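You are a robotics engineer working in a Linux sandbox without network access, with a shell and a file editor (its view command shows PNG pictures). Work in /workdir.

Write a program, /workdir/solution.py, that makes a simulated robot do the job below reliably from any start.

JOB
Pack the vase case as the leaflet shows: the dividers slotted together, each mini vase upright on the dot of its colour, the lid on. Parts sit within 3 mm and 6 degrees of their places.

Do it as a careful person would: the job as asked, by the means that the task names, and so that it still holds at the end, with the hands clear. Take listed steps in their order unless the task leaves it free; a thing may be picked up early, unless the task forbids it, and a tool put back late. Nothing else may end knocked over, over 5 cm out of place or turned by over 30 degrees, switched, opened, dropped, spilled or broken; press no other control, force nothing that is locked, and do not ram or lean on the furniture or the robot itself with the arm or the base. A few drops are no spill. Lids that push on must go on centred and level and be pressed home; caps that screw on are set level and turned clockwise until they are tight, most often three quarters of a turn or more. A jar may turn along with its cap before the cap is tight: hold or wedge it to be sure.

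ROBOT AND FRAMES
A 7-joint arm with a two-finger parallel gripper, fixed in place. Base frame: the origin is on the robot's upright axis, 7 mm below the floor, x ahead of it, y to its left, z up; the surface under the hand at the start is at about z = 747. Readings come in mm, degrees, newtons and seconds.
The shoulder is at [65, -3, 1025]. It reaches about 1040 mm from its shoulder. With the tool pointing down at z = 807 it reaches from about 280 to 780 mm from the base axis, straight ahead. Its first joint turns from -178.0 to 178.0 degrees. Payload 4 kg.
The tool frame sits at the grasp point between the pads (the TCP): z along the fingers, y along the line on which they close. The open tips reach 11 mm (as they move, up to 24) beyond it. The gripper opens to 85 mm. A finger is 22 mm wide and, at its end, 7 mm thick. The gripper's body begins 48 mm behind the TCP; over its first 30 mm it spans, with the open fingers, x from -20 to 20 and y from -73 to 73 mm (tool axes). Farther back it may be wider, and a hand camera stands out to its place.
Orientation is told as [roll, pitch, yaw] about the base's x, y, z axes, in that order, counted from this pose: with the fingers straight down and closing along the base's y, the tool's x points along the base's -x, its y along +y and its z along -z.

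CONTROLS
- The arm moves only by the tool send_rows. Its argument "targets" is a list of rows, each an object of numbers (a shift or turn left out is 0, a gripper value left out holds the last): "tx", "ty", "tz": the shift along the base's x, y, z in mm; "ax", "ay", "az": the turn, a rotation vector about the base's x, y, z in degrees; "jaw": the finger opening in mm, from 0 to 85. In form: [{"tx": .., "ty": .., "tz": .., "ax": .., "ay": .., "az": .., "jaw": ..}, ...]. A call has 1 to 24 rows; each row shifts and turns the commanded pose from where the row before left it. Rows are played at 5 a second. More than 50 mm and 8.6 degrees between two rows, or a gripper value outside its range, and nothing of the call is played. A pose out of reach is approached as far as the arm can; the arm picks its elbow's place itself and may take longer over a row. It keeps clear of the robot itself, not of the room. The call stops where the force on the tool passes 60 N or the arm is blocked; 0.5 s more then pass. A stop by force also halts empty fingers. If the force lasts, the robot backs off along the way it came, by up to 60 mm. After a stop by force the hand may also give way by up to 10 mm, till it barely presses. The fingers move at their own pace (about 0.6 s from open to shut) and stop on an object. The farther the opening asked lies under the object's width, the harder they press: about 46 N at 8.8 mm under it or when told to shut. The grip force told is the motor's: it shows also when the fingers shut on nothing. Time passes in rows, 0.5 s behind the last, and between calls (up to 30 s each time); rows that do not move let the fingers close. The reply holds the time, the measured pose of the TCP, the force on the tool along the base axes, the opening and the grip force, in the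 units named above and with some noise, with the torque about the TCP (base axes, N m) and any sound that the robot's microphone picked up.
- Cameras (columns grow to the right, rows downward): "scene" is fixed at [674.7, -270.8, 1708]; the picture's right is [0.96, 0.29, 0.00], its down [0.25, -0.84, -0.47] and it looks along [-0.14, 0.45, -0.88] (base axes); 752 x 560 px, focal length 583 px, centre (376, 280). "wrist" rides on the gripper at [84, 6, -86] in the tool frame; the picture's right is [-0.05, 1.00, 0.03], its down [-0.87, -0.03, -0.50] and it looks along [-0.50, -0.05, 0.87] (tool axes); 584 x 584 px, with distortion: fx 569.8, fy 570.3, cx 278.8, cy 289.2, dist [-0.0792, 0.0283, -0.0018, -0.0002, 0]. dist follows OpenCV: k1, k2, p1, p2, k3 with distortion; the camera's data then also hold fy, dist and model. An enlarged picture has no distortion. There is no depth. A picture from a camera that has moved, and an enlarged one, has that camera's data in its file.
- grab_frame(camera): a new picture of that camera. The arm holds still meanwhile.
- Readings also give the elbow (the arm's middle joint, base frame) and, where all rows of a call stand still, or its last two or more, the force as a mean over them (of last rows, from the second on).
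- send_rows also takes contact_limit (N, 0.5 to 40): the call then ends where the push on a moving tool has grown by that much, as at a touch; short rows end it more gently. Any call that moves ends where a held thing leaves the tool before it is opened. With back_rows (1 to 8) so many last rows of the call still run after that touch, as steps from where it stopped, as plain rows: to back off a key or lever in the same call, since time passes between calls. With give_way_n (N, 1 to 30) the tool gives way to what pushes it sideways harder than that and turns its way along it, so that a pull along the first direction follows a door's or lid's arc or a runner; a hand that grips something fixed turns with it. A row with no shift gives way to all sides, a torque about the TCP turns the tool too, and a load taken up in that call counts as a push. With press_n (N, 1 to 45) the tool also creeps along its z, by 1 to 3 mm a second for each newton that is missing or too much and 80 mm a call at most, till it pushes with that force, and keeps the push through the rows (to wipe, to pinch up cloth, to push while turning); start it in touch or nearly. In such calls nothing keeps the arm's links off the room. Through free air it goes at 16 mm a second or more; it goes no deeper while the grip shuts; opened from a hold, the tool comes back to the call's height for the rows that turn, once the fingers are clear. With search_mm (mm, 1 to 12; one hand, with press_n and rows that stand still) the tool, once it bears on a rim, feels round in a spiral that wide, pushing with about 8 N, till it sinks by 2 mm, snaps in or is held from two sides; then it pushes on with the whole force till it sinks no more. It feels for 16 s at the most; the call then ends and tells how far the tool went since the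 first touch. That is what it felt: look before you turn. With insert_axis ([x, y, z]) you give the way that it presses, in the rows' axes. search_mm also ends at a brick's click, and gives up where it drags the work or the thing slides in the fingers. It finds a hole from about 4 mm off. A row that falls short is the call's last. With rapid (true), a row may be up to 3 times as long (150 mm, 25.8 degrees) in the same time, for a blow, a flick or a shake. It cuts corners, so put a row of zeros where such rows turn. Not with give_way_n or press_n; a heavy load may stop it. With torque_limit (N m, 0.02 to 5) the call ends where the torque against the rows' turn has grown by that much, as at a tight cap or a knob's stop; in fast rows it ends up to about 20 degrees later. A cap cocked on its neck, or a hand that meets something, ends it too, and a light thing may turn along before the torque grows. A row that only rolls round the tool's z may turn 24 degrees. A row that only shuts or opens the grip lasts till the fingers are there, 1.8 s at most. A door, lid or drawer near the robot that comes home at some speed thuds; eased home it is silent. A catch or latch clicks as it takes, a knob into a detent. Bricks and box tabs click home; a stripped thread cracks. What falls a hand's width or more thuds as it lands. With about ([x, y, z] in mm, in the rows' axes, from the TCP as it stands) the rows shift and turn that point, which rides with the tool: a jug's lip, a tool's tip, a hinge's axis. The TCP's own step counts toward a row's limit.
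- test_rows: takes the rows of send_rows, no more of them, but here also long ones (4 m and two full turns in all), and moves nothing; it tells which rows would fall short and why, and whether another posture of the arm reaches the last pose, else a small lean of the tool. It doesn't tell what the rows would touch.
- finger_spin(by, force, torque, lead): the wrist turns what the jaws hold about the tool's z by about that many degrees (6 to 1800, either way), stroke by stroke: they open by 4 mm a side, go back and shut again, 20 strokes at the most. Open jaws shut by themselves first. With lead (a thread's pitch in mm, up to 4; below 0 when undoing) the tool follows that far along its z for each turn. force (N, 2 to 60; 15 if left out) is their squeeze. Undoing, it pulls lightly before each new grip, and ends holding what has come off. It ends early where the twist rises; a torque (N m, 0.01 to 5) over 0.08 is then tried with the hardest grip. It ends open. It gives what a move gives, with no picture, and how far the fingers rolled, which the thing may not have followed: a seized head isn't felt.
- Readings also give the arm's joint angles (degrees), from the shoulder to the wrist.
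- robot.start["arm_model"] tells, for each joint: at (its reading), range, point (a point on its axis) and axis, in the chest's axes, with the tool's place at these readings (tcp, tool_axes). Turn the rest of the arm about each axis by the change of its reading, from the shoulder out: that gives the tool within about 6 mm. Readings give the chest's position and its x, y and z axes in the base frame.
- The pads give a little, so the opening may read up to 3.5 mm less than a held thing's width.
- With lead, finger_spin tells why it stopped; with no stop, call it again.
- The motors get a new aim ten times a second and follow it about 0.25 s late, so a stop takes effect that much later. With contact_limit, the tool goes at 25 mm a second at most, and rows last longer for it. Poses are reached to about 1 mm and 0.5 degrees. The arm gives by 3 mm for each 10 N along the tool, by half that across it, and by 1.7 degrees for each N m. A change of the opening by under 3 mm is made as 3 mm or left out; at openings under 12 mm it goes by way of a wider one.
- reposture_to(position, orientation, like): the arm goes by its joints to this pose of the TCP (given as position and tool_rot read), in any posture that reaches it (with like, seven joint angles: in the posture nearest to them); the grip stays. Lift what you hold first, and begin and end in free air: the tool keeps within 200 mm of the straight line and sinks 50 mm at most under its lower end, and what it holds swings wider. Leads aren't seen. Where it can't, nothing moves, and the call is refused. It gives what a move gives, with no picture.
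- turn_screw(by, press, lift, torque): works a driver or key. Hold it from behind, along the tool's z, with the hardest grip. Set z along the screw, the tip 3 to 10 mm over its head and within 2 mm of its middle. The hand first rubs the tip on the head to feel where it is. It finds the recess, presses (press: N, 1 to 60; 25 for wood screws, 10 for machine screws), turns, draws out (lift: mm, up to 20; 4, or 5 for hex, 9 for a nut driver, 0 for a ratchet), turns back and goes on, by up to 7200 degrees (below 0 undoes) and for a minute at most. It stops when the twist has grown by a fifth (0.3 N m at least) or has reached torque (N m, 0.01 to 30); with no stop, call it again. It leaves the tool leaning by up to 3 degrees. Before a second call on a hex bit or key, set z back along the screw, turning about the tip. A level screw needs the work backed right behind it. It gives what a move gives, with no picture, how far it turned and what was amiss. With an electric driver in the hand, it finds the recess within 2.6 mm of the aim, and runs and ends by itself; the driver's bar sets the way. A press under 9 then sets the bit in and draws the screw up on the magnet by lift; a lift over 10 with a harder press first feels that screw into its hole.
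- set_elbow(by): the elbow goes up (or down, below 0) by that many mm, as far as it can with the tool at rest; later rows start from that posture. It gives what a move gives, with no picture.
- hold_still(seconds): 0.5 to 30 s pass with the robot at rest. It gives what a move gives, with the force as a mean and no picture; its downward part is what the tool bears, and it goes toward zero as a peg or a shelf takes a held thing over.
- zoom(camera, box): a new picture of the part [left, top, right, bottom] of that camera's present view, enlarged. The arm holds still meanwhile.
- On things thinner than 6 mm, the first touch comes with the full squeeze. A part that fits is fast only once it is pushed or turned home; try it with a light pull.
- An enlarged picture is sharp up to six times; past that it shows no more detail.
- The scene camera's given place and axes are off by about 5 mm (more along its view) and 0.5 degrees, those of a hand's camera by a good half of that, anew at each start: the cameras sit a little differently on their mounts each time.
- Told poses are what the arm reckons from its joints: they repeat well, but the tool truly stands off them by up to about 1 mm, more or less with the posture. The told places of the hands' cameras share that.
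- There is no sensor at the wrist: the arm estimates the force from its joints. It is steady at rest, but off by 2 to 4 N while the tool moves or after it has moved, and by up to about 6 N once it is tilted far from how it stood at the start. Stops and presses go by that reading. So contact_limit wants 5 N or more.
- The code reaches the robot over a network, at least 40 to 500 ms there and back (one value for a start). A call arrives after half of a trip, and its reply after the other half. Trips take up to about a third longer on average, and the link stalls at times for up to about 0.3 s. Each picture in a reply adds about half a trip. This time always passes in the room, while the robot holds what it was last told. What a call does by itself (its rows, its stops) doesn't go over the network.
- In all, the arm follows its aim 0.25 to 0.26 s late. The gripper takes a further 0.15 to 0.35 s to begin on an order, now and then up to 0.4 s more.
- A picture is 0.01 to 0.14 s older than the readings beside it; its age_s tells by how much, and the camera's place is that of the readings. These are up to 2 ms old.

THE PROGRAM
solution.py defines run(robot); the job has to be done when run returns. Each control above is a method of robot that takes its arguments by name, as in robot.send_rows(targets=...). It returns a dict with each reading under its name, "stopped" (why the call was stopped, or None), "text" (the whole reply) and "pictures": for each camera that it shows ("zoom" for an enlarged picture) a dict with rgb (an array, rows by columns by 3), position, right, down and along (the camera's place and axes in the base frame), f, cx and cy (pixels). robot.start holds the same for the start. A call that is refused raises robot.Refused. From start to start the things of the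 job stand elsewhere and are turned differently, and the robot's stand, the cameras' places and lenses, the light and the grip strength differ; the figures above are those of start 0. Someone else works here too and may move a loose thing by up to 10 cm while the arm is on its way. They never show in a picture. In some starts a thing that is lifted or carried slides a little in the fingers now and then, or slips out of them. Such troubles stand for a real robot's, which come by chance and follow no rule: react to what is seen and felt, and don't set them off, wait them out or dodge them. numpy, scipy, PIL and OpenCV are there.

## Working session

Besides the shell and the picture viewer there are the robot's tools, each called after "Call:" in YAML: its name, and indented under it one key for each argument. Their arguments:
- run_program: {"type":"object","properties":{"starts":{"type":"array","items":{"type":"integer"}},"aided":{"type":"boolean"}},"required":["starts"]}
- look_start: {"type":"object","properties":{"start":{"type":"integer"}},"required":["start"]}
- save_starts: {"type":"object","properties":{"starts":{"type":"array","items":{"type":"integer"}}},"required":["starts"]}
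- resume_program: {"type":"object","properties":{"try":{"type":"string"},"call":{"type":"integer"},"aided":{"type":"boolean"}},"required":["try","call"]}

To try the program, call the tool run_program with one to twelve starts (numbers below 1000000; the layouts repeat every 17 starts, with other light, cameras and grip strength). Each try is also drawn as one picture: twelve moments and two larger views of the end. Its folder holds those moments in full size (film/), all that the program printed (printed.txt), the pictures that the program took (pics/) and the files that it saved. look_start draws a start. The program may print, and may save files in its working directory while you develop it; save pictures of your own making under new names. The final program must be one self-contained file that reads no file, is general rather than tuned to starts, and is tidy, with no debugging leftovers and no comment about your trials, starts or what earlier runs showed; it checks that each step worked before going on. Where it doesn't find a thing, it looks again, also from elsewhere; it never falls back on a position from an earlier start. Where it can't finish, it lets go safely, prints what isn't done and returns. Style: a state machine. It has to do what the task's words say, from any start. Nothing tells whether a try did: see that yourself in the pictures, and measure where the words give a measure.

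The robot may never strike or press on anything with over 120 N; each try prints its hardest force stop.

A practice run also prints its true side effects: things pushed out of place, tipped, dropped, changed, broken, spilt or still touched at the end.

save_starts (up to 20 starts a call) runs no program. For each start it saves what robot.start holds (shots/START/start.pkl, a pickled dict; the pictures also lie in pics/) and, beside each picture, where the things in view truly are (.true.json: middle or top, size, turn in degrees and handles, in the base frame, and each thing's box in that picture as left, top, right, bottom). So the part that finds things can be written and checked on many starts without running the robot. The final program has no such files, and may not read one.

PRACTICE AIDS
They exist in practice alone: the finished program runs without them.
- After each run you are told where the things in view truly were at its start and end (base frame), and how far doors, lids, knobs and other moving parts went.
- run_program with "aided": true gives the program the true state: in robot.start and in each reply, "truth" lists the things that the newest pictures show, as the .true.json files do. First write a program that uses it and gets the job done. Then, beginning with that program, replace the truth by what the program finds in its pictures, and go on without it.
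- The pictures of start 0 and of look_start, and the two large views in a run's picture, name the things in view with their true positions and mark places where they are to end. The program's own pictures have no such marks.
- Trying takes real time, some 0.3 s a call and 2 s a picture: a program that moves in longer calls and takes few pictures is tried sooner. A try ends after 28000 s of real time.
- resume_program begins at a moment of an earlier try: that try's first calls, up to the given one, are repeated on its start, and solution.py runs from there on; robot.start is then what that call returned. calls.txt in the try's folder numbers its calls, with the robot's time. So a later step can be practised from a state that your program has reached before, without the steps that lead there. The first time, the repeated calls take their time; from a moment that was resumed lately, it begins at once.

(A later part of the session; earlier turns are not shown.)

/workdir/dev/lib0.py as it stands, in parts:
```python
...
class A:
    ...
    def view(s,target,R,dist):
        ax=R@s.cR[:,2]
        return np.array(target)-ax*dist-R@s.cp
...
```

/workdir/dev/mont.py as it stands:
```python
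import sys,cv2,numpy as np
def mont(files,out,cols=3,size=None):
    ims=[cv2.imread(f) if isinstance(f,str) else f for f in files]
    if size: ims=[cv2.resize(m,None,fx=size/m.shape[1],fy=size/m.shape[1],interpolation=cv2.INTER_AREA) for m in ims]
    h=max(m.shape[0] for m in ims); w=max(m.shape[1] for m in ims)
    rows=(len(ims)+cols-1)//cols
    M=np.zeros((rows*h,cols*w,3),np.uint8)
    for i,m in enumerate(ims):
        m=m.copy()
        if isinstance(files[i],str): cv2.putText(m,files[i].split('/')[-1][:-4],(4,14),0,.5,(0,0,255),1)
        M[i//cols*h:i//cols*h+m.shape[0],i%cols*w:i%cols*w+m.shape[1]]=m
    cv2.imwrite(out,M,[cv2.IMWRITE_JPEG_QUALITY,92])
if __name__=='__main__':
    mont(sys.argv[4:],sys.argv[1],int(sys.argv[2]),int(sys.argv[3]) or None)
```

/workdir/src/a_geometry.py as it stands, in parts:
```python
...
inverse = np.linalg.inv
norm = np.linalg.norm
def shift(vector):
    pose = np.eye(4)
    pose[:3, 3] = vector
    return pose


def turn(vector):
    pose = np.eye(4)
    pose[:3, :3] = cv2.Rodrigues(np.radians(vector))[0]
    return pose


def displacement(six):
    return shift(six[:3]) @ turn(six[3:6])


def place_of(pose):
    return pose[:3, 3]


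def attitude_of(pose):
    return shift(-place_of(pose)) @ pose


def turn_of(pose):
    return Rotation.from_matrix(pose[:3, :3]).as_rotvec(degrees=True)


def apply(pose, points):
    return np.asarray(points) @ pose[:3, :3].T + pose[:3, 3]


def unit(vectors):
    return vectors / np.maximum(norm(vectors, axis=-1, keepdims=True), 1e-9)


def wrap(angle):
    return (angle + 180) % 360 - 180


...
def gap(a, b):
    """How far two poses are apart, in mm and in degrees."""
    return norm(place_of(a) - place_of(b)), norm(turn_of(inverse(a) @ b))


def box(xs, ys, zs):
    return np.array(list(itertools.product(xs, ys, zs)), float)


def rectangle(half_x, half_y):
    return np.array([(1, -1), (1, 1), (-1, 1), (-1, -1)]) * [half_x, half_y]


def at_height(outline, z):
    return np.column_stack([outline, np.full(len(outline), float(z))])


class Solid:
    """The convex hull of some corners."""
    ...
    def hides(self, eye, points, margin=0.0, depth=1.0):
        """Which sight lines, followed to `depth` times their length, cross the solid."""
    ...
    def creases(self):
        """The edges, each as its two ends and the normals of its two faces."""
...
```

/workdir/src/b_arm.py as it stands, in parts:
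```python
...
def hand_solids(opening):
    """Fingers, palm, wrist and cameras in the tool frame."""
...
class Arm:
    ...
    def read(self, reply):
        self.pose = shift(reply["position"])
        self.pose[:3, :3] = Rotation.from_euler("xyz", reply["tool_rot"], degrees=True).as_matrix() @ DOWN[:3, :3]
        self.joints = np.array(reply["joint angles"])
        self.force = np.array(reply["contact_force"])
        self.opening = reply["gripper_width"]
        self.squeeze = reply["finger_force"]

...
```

View /workdir/v/a.jpg

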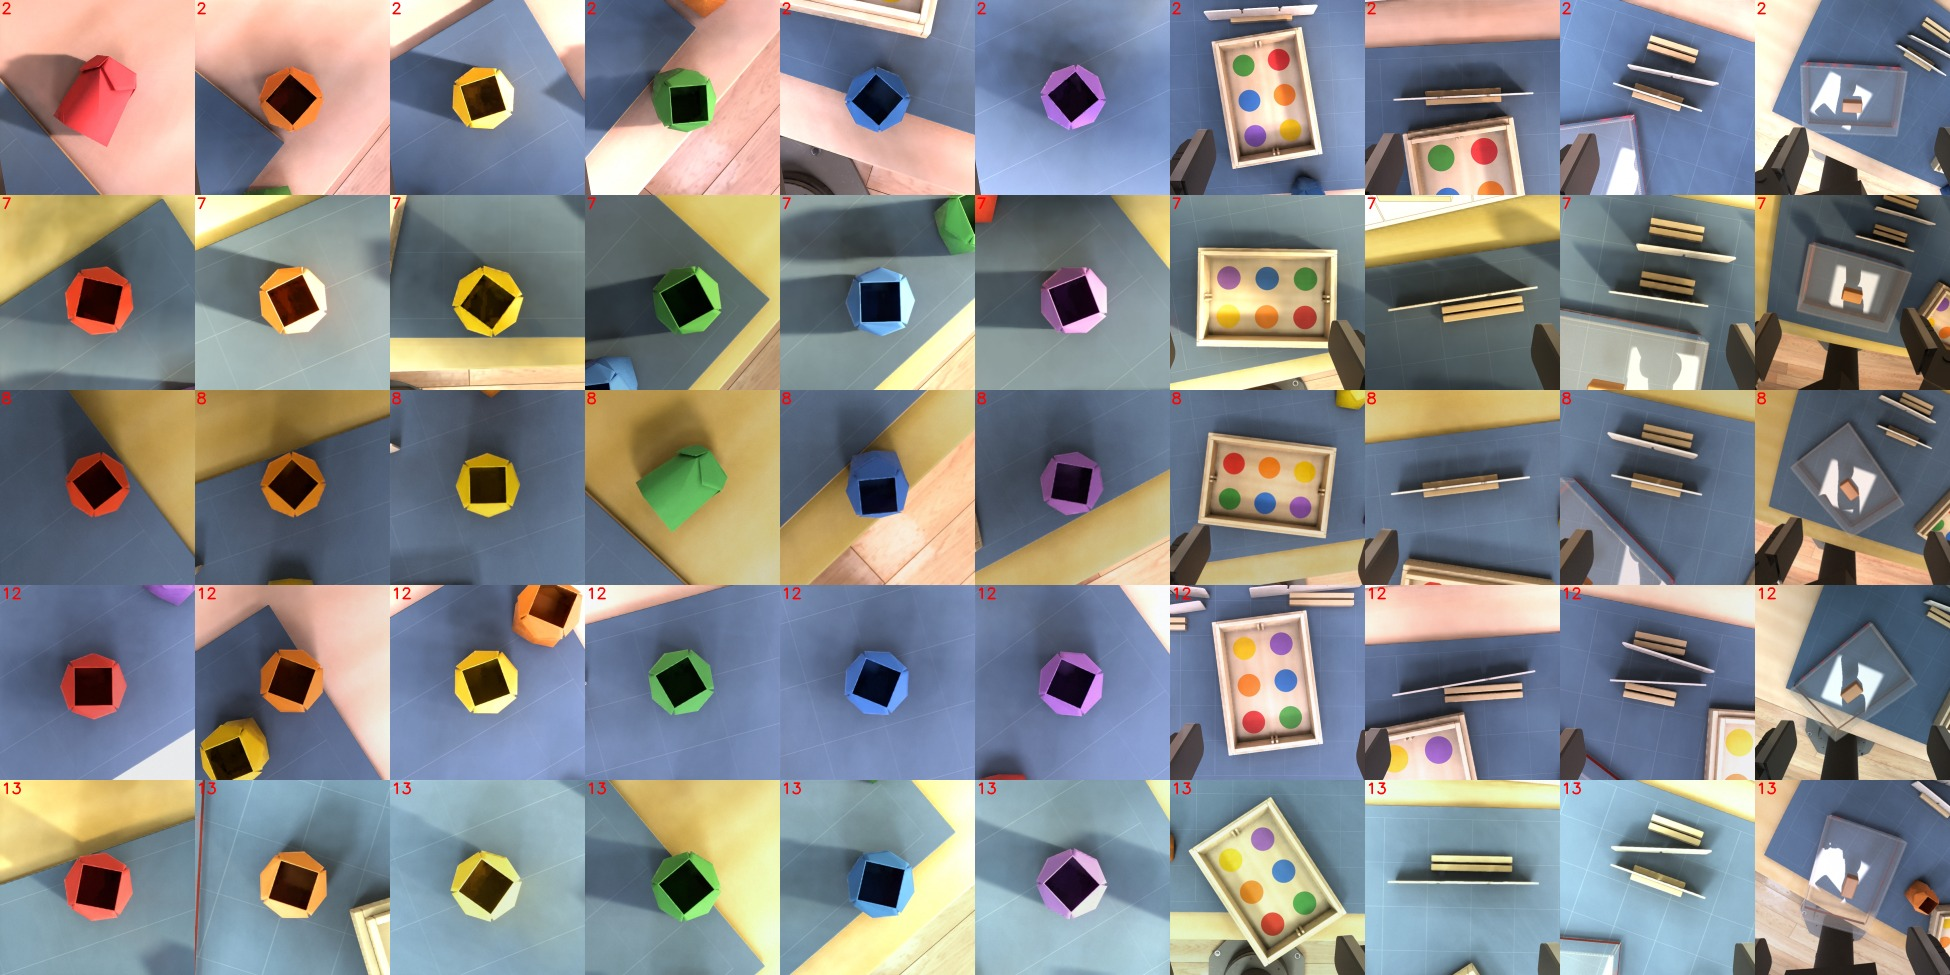

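```bash
cd /workdir
cat > src/c_shapes.py <<'EOF'
# ------------------------------------------------------------------ shapes

# Nominal sizes of the kit; its true scale is measured on the case.
CELL = 50.0
FLOOR, LEDGE, RIB_TOP, RIM = 5.0, 23.6, 29.8, 32.6
LONG_HALF, SHORT_HALF, DIVIDER_HEIGHT = 74.15, 49.25, 28.7
VASE_HEIGHT = 53.8
LID_TOP, HANDLE_TOP = 45.5, 62.2
BOARD_THICKNESS = 9.0
CELLS = np.array([(i * CELL, j * CELL / 2, FLOOR) for i in (-1, 0, 1) for j in (-1, 1)])


def prism(outline, low, high):
    return Solid(np.vstack([at_height(outline, low), at_height(outline, high)]))


def sides(outline, z):
    """Ends and outward normal of each side of an anticlockwise outline."""
    corners = at_height(outline, z)
    return [(a, b, unit(np.cross(b - a, Z))) for a, b in zip(corners, np.roll(corners, -1, axis=0))]


def level_edges(outline, z, facing):
    return [(a, b, outward, facing) for a, b, outward in sides(outline, z)]


def prism_edges(outline, low, high):
    walls = sides(outline, low)
    posts = [(b, b + Z * (high - low), outward, following[2])
             for (_, b, outward), following in zip(walls, walls[1:] + walls[:1])]
    return level_edges(outline, low, -Z) + level_edges(outline, high, Z) + posts


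def border(a, b, face, outward):
    """The border of a patch of colour: an edge that is an outline from every side."""
    return a, b, face + 0.01 * outward, -face + 0.01 * outward


@dataclass
class Edges:
    """Edges with one paint on their inner side."""
    paint: str
    segments: list
    spacing: float = 2.5
    against_itself: bool = True  # whether they show in front of the thing's own body


class Shape:
    """A part's solids, and sample points on the edges by which it is seen."""

    def __init__(self, scale, solids, groups, folds, clear=()):
        self.scale = scale
        self.opaque = [Solid(solid.corners * scale) for solid in solids]
        self.solids = self.opaque + [Solid(solid.corners * scale) for solid in clear]
        self.corners = np.vstack([solid.corners for solid in self.solids])
        self.middle = (self.corners.min(axis=0) + self.corners.max(axis=0)) / 2
        self.radius = norm(self.corners - self.middle, axis=1).max()
        self.symmetries = [turn(Z * 360 * k / folds) for k in range(folds)]
        self.groups = groups
        samples, owners = [], []
        for number, group in enumerate(groups):
            for a, b, first, second in group.segments:
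                count = max(1, round(norm(b - a) / group.spacing))
                for i in range(count):
                    samples.append([(a + (b - a) * (i + 0.5) / count) * scale, unit(b - a), first, second])
                    owners.append(number)
        self.points, self.tangents, self.first, self.second = np.array(samples).transpose(1, 0, 2)
        self.outward = unit(self.first + self.second)
        self.owners = np.array(owners)
        self.lone = np.array([not groups[number].against_itself for number in owners])

    def outline(self, eye):
        """The numbers of the samples that show from a point in the shape's frame."""
        sight = eye - self.points
        shown = np.flatnonzero((self.first * sight).sum(axis=1) * (self.second * sight).sum(axis=1) < 0)
        for solid in self.opaque:
            beside = self.points[shown] + 0.4 * self.outward[shown]
            ends = np.where(self.lone[shown, None], 2 * beside - eye, beside)
            shown = shown[~solid.hides(eye, ends)]
        return shown

    def centre(self, pose):
        return apply(pose, self.middle)

    def resting(self, attitude, point):
        """The pose in which the shape has this attitude and rests centred on the point."""
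        pose = shift(point - self.centre(attitude)) @ attitude
        return shift(Z * (point[2] - apply(pose, self.corners)[:, 2].min())) @ pose

    def twin_near(self, pose, other):
        """Of the poses that look alike, the one nearest to another."""
        return min((pose @ symmetry for symmetry in self.symmetries), key=lambda twin: gap(twin, other)[1])


def case_shape(scale):
    body, rim, inside = rectangle(85.3, 60.3), rectangle(79.9, 54.9), rectangle(75.1, 50.1)
    solids = [prism(body, 0, FLOOR)]
    for (x, y), top in ((body[1], LEDGE), (rim[1], RIM)):
        for side in (-1, 1):
            solids.append(Solid(box((side * 75.1, side * x), (-y, y), (0, top))))
            solids.append(Solid(box((-x, x), (side * 50.1, side * y), (0, top))))
    wood = prism_edges(body, 0.4, LEDGE - 0.4) + level_edges(rim, RIM, Z) + level_edges(inside[::-1], RIM, Z)
    angles = np.radians(np.arange(0, 360, 15))
    circle = 15.45 * np.column_stack([np.cos(angles), np.sin(angles)])
    dots = [border(a, b, Z, outward) for cell in CELLS for a, b, outward in sides(circle + cell[:2], FLOOR + 0.4)]
    return Shape(scale, solids, [Edges("dot", dots, 4.0), Edges("wood", wood, 4.0)], folds=2)


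def divider_shape(scale, half, slots, slots_up):
    top, middle = DIVIDER_HEIGHT, DIVIDER_HEIGHT / 2
    outline = [(half - 2, 0), (half, 2), (half, top - 2), (half - 2, top)]
    for x in sorted(slots, reverse=True):
        outline += [(x + 3.3, top), (x + 1.25, top - 3.3), (x + 1.25, middle),
                    (x - 1.25, middle), (x - 1.25, top - 3.3), (x - 3.3, top)]
    outline = np.array(outline + [(2 - half, top), (-half, top - 2), (-half, 2), (2 - half, 0)])
    cuts = [2 - half] + [x + side * 3.3 for x in sorted(slots) for side in (-1, 1)] + [half - 2]
    pieces = [box((2 - half, half - 2), (0, middle), (-1, 1))]
    pieces += [box(cuts[i:i + 2], (0, top), (-1, 1)) for i in range(0, len(cuts), 2)]
    pieces += [box((side * half, side * (half - 3)), (2, top - 2), (-1, 1)) for side in (-1, 1)]
    stand = turn(X * 90) if slots_up else shift(Z * top) @ turn(X * -90)
    edges = [(*apply(stand, [a, b]), *apply(attitude_of(stand), [first, second]))
             for a, b, first, second in prism_edges(outline, -1, 1)]
    return Shape(scale, [Solid(apply(stand, piece)) for piece in pieces],
                 [Edges("white", edges, 2.0, against_itself=False)], folds=2)


def vase_shape(scale, colour):
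    def fourfold(*points):
        return np.vstack([apply(turn(Z * 90 * k), points) for k in range(4)])

    body = Solid(fourfold((16.8, 16.8, 0), (21.5, 0, 12.5), (14.6, 14.6, 45)))
    collar = Solid(fourfold((22, 0, 35.7), (15.9, 14.5, 44.8), (15.9, -14.5, 44.8), (11.9, 11.9, VASE_HEIGHT)))
    mouth = [border(a, b, Z, outward) for a, b, outward in sides(rectangle(11.5, 11.5), VASE_HEIGHT + 0.1)]
    return Shape(scale, [body, collar], [Edges(colour, [*body.creases(), *collar.creases()], 2.0, against_itself=False),
                                         Edges("dark", mouth, 2.0)], folds=4)


def lid_shape(scale):
    outline = rectangle(83.15, 58.25)
    cover, handle = prism(outline, 0, LID_TOP), prism(rectangle(15.6, 8.8), LID_TOP + 0.3, HANDLE_TOP - 0.5)
    band = [border(a, b, outward, facing) for z, facing in ((0, -Z), (7, Z)) for a, b, outward in sides(outline, z)]
    groups = [Edges("handle", list(handle.creases()), 1.5), Edges("band", band, 5.0),
              Edges("haze", list(cover.creases()), 5.0)]
    return Shape(scale, [handle], groups, folds=2, clear=[cover])


EOF
cat > src/d_vision.py <<'EOF'
# ------------------------------------------------------------------ vision

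HUES = {"red": (-22, 12), "orange": (17, 35), "yellow": (41, 66),
        "green": (85, 165), "blue": (195, 230), "purple": (250, 325), "handle": (12, 33)}

# How far a fit may stray from its guess: shifts (mm), then turns (degrees).
FLAT_ON_BOARD = np.array([50, 50, 0.5, 0.15, 0.15, 50.0])
ABOUT_LEVEL = np.array([50, 50, 4, 1, 1, 50.0])
ANY_WAY = np.array([50, 50, 4, 10, 10, 50.0])


class View:
    """A picture without distortion, and the place that it was taken from."""

    def __init__(self, picture, correction=np.eye(4)):
        self.told = shift(picture["position"])
        axes = np.column_stack([picture["right"], picture["down"], picture["along"]])
        self.told[:3, :3] = Rotation.from_matrix(axes).as_matrix()
        self.pose = self.told @ correction
        self.f = picture["f"]
        self.centre = np.array([picture["cx"], picture["cy"]]) - 0.5
        self.hand = []  # (solid, pose) of whatever rides in front of the lens
        rgb = picture["rgb"]
        self.size = np.array(rgb.shape[1::-1])
        if "dist" in picture:
            lens = np.array([[self.f, 0, self.centre[0]], [0, picture["fy"], self.centre[1]], [0, 0, 1]])
            ideal = lens.copy()
            ideal[1, 1] = self.f
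            maps = cv2.initUndistortRectifyMap(lens, np.asarray(picture["dist"], float), None, ideal,
                                               self.size.tolist(), cv2.CV_32FC1)
            rgb = cv2.remap(rgb, *maps, cv2.INTER_CUBIC, borderMode=cv2.BORDER_REPLICATE)
        self.rgb = cv2.GaussianBlur(rgb.astype(np.float32) / 255, (0, 0), 0.7)
        self.hsv = cv2.cvtColor(self.rgb, cv2.COLOR_RGB2HSV)
        self.paints = {}

    @property
    def eye(self):
        return place_of(self.pose)

    def project(self, points):
        """Pixels of points, and the pixels per mm there."""
        local = (points - self.eye) @ self.pose[:3, :3]
        density = self.f / np.maximum(local[..., 2:], 1.0)
        return local[..., :2] * density + self.centre, density[..., 0]

    def rays(self, pixels):
        flat = (pixels - self.centre) / self.f
        return flat @ self.pose[:3, :2].T + self.pose[:3, 2]

    def on_level(self, pixels, z):
        rays = self.rays(pixels)
        return self.eye + rays * (z - self.eye[2]) / np.minimum(rays[..., 2:], -1e-3)

    def frames(self, pixels, margin=4):
        return ((pixels > margin) & (pixels < self.size - 1 - margin)).all(axis=-1)

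    def shows(self, points, blockers=()):
        """Which points are in the picture and behind neither the hand nor a blocker."""
        shown = self.frames(self.project(points)[0])
        if not shown.any():
            return shown
        middle = points[shown].mean(axis=0)
        spread = norm(points[shown] - middle, axis=1).max()
        for solid, pose in [*self.hand, *blockers]:
            aside = norm(np.cross(apply(pose, solid.middle) - self.eye, unit(middle - self.eye)))
            if aside < solid.radius + spread:
                back = inverse(pose)
                shown[shown] = ~solid.hides(apply(back, self.eye), apply(back, points[shown]), margin=1.0, depth=0.99)
        return shown

    def paint(self, name):
        """A picture of how much each pixel looks like the named material."""
        if name not in self.paints:
            self.paints[name] = self.mix_paint(name).astype(np.float32)
        return self.paints[name]

    def mix_paint(self, name):
        hue, saturation, value = self.hsv.transpose(2, 0, 1)
        if name in HUES:
            low, high = HUES[name]
            beyond = np.abs(wrap(hue - (low + high) / 2)) - (high - low) / 2
            return np.clip(1 - beyond / 6, 0, 1) * saturation * np.clip(value / 0.12, 0, 1)
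        if name == "dot":
            return np.maximum(saturation, 1.6 * sum(self.paint(colour) for colour in ("green", "blue", "purple")))
        if name == "white":
            return (1 - saturation) * np.clip((value - 0.1) / 0.3, 0, 1) + 0.25 * value
        if name == "wood":
            return np.clip((self.rgb[..., 0] - self.rgb[..., 2]) / 0.04, 0, 1) * np.clip((0.7 - saturation) / 0.1, 0, 1)
        if name == "band":
            return cv2.cvtColor(self.rgb, cv2.COLOR_RGB2Lab)[..., 1] / 40
        if name == "haze":
            return 2.5 * self.rgb.min(axis=2)
        return -0.3 * np.log(value + 0.05)


def sample(image, pixels):
    pixels = np.asarray(pixels, np.float32)
    return cv2.remap(image, pixels[..., 0], pixels[..., 1], cv2.INTER_LINEAR, borderMode=cv2.BORDER_REPLICATE)


class Match:
    """The edges in a view that lie within `span` mm of a shape's expected outline."""

    def __init__(self, view, shape, pose, span, blockers):
        self.eye = view.eye
        shown = shape.outline(apply(inverse(pose), view.eye))
        self.possible = len(shown)
        shown = shown[view.shows(apply(pose, shape.points[shown]), blockers)]
        self.points, self.owners = shape.points[shown], shape.owners[shown]
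        self.weights, self.planes, self.grain = np.zeros(len(shown)), np.zeros((len(shown), 3)), np.ones(len(shown))
        if len(shown):
            self.search(view, shape, pose, span, shown)

    def search(self, view, shape, pose, span, shown):
        pixels, density = view.project(apply(pose, self.points))
        along = unit(view.project(apply(pose, self.points + 0.1 * shape.tangents[shown]))[0] - pixels)
        outward = view.project(apply(pose, self.points + 0.1 * shape.outward[shown]))[0] - pixels
        across = along[:, ::-1] * [1, -1]
        across *= np.where((across * outward).sum(axis=1, keepdims=True) < 0, -1, 1)
        reach = np.clip(span * density, 2.5, 60)[:, None]
        steps = np.arange(-math.ceil(reach.max()) - 3, math.ceil(reach.max()) + 4)
        lines = pixels[:, None] + across[:, None] * steps[:, None]

        colours = np.sqrt(sum(sample(view.rgb, lines + k * along[:, None]) for k in (-1, 1)) / 2 + 0.01)
        change = norm(colours[:, 3:-1] - colours[:, 1:-3], axis=2)
        before, here, after = change[:, :-2], change[:, 1:-1], change[:, 2:]
        score = (here >= before) * (here > after) * np.clip((here - 0.012) / (here + 0.03), 0, 1)
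        for number, group in enumerate(shape.groups):
            own = self.owners == number
            if own.any():
                paint = sample(view.paint(group.paint), lines[own])
                inner = np.maximum(paint[:, :-6], paint[:, 1:-5])
                outer = np.minimum(paint[:, 6:], paint[:, 5:-1])
                fall = inner * (1 - 0.6 * outer) if group.paint == "wood" else (inner - outer - 0.02) / 0.12
                score[own] *= np.clip(fall, 0, 1)
        steps = steps[3:-3]
        best = (score * np.clip(1 - 0.6 * (steps / reach) ** 2, 0, 1)).argmax(axis=1)
        pick = np.arange(len(best)), best
        bend = np.maximum(2 * here[pick] - before[pick] - after[pick], 1e-6)
        offsets = steps[best] + np.clip((after[pick] - before[pick]) / (2 * bend), -0.5, 0.5)
        found = pixels + across * offsets[:, None]
        self.planes = unit(np.cross(view.rays(found), view.rays(found + along)))
        self.weights = score[pick]
        self.grain = 1 / density

    def misses(self, pose):
        """How far each model point is from the plane of sight through its edge."""
        return ((apply(pose, self.points) - self.eye) * self.planes).sum(axis=1)

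    def hits(self, pose, slack=0.45):
        return (self.weights > 0.12) & (np.abs(self.misses(pose)) < slack + 0.8 * self.grain)


@dataclass
class Sighting:
    pose: np.ndarray
    support: float  # share of the expected edges that were found
    shown: float  # share of the outline that was in view
    merit: float  # found edges less missing ones
    match: Match


def fit(view, shape, guess, freedom, span, blockers=(), axes=np.eye(4)):
    """Moves the shape from the guess onto the view's edges. `freedom` counts along `axes`."""
    centre = shape.centre(guess)
    frame = shift(centre) @ attitude_of(axes)
    local = inverse(frame) @ guess
    stiffness = np.diag(1 / freedom ** 2)
    offset, pose = np.zeros(6), guess
    spans = [span * 0.62 ** k for k in range(8) if span * 0.62 ** k > 1.5] + [1.2, 1.0]
    for span in spans:
        match = Match(view, shape, pose, span, blockers)
        for softness in (0.6, 0.4, 0.25):
            misses = match.misses(pose)
            weights = match.weights / (1 + (misses / np.maximum(softness * span, 0.6 * match.grain)) ** 2) ** 2
            planes = match.planes @ frame[:3, :3]
            levers = apply(turn(offset[3:]) @ local, match.points)
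            slopes = np.hstack([planes, np.radians(np.cross(levers, planes))])
            step = np.linalg.solve((slopes.T * weights) @ slopes + stiffness,
                                   -(slopes.T * weights) @ misses - stiffness @ offset)
            offset = np.r_[offset[:3] + step[:3], turn_of(turn(step[3:]) @ turn(offset[3:]))]
            pose = frame @ displacement(offset) @ local
    hits = match.hits(pose)
    return Sighting(pose, hits.sum() / max(len(hits), 12), len(hits) / max(match.possible, 1),
                    hits.sum() - (~hits).sum(), match)


def recognise(view, shape, guesses, freedom, span, blockers=(), tries=4):
    """Fits the most promising of many guesses; the best sighting comes first."""
    def promise(guess):
        match = Match(view, shape, guess, span, blockers)
        return (match.weights * (1 - 0.5 * np.abs(match.misses(guess)) / span) - 0.25).sum()

    if len(guesses) > tries:
        guesses = sorted(guesses, key=promise, reverse=True)[:tries]
    return sorted((fit(view, shape, guess, freedom, span, blockers) for guess in guesses), key=lambda s: -s.merit)


def spots(view, paint, z, radius, count):
    """Where, at height z, the view shows round patches of a paint; the clearest first."""
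    step = 3.0
    corners = view.on_level(box((0, view.size[0]), (0, view.size[1]), (0,))[:, :2], z)
    low, high = (np.clip(extreme(corners, axis=0), view.eye - 500, view.eye + 500) for extreme in (np.min, np.max))
    grid = np.stack(np.meshgrid(np.arange(low[0], high[0] + step, step), np.arange(low[1], high[1] + step, step), z),
                    axis=-1)[:, :, 0]
    pixels = view.project(grid)[0]
    framed = view.frames(pixels).astype(np.float32)
    strength = sample(view.paint(paint), pixels) ** 2 * framed

    def mean(reach):
        return cv2.GaussianBlur(strength, (0, 0), reach / step) / (cv2.GaussianBlur(framed, (0, 0), reach / step) + 1e-3)

    contrast = (mean(0.6 * radius) - 1.2 * mean(1.6 * radius)) * framed
    peaks = (contrast == ndimage.maximum_filter(contrast, round(2 * radius / step))) & (contrast > 0.012)
    return grid[peaks][np.argsort(-contrast[peaks])][:count]


EOF
cat > dev/tv.py <<'EOF'
"""offline helpers"""
import sys,pickle,glob,time
sys.path.insert(0,'/workdir/dev')
from mont import mont
exec(''.join(open(f).read() for f in sorted(glob.glob('/workdir/src/*.py'))))
np.set_printoptions(suppress=True,precision=2,linewidth=200)
def draw(view,sights,img=None,k=1):
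    if img is None: img=cv2.resize((view.rgb[...,::-1]*255).astype(np.uint8),None,fx=k,fy=k,interpolation=cv2.INTER_CUBIC)
    for s in sights:
        if s is None or not len(s.match.points): continue
        uv=(view.project(apply(s.pose,s.match.points))[0]+.5)*k-.5
        for u,h in zip(uv,s.match.hits(s.pose)): cv2.circle(img,(int(round(u[0])),int(round(u[1]))),1 if k>1 else 0,(0,255,0) if h else (255,0,255),-1)
    return img
def crop(view,s,k=3,size=300,shape=None):
    img=draw(view,[s],k=k)
    if not len(s.match.points): return cv2.resize(img,(size,size))
    uv=view.project(apply(s.pose,s.match.points))[0]*k; c=(uv.min(0)+uv.max(0))/2; h=int(np.ptp(uv,axis=0).max()*1.25+20)
    return cv2.resize(cv2.getRectSubPix(img,(h,h),(float(c[0]),float(c[1]))),(size,size),interpolation=cv2.INTER_AREA)
def tpose(t): return shift([*t['centre'][:2],t['foot_top_z'][0]])@turn(Z*t['yaw'])
def load6(s):
    d=pickle.load(open(f'/workdir/runs/006_start{s}/log.pkl','rb')); V=[]
    for t,p in [('start',d['start']['pictures']['wrist'])]+d['log']:
        if 'dist' in p:
            v=View(p); v.hand=[(h,v.told@inverse(d['M'])) for h in hand_solids(85)[:6]]; V.append((t,v))
    d['scale']=d['truth']['blue project board'][0]['size'][0]/805
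    return d,V
S6=(1,2,7,8,10,12,13,14,16,22)
EOF
cat > dev/t1.py <<'EOF'
from tv import *
res={};ims=[]
for s in S6:
    d,V=load6(s); k=d['scale']
    for n,ts in d['truth'].items():
        if 'board' in n or 'leaf' in n: continue
        sh=vase_shape(k,n.split()[0]) if 'mini' in n else case_shape(k) if n=='vase case' else lid_shape(k) if 'lid' in n else divider_shape(k,LONG_HALF,(-25,25),True) if 'long' in n else divider_shape(k,SHORT_HALF,(0,),False)
        for t in ts:
            if t['tilt']>0: continue
            for tag,v in V:
                if not v.shows(np.array([t['centre']],float))[0]: continue
                t0=time.time(); r=fit(v,sh,tpose(t),ANY_WAY if 'mini' in n else ABOUT_LEVEL,8)
                if r.shown>.6:
                    res.setdefault(n,[]).append((r.support,*gap(r.pose,tpose(t)),time.time()-t0))
                    ims.append((n,r.support,crop(v,r)))
sel=[]
for n,r in res.items():
    r=np.array(r); print(n,len(r),'sup',np.percentile(r[:,0],[0,10,50]),'pos',np.percentile(r[:,1],[50,100]),'ang',np.percentile(r[:,2],[50,100]),r[:,3].mean().round(3))
    L=sorted([i for i in ims if i[0]==n],key=lambda i:i[1]); sel+=[L[0][2],L[len(L)//2][2]]+([] if 'mini' in n else [L[1][2]])
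mont(sel,'/workdir/v/a.jpg',6)
EOF
cd dev; python3 t1.py
```

```text
vase case 34 sup [0.88 0.92 0.99] pos [4.43 7.22] ang [0.46 1.53] 0.032
long divider 14 sup [0.6  0.73 0.91] pos [3.65 7.18] ang [0.6  1.49] 0.013
short divider 43 sup [0.47 0.96 0.98] pos [2.78 6.64] ang [0.61 6.05] 0.01
orange mini vase 15 sup [0.85 0.88 0.97] pos [ 4.62 10.51] ang [1.22 2.83] 0.014
yellow mini vase 15 sup [0.76 0.86 0.96] pos [4.25 7.5 ] ang [1.15 3.69] 0.013
green mini vase 14 sup [0.83 0.85 0.93] pos [3.24 6.8 ] ang [0.85 1.7 ] 0.012
blue mini vase 16 sup [0.87 0.9  0.95] pos [4.33 7.6 ] ang [1.27 3.25] 0.012
purple mini vase 16 sup [0.74 0.79 0.95] pos [4.35 8.  ] ang [1.27 2.44] 0.012
clear case lid 21 sup [0.42 0.48 0.58] pos [4.55 6.91] ang [0.89 1.45] 0.037
red mini vase 14 sup [0.78 0.88 0.96] pos [ 3.92 11.42] ang [1.08 3.05] 0.014
```

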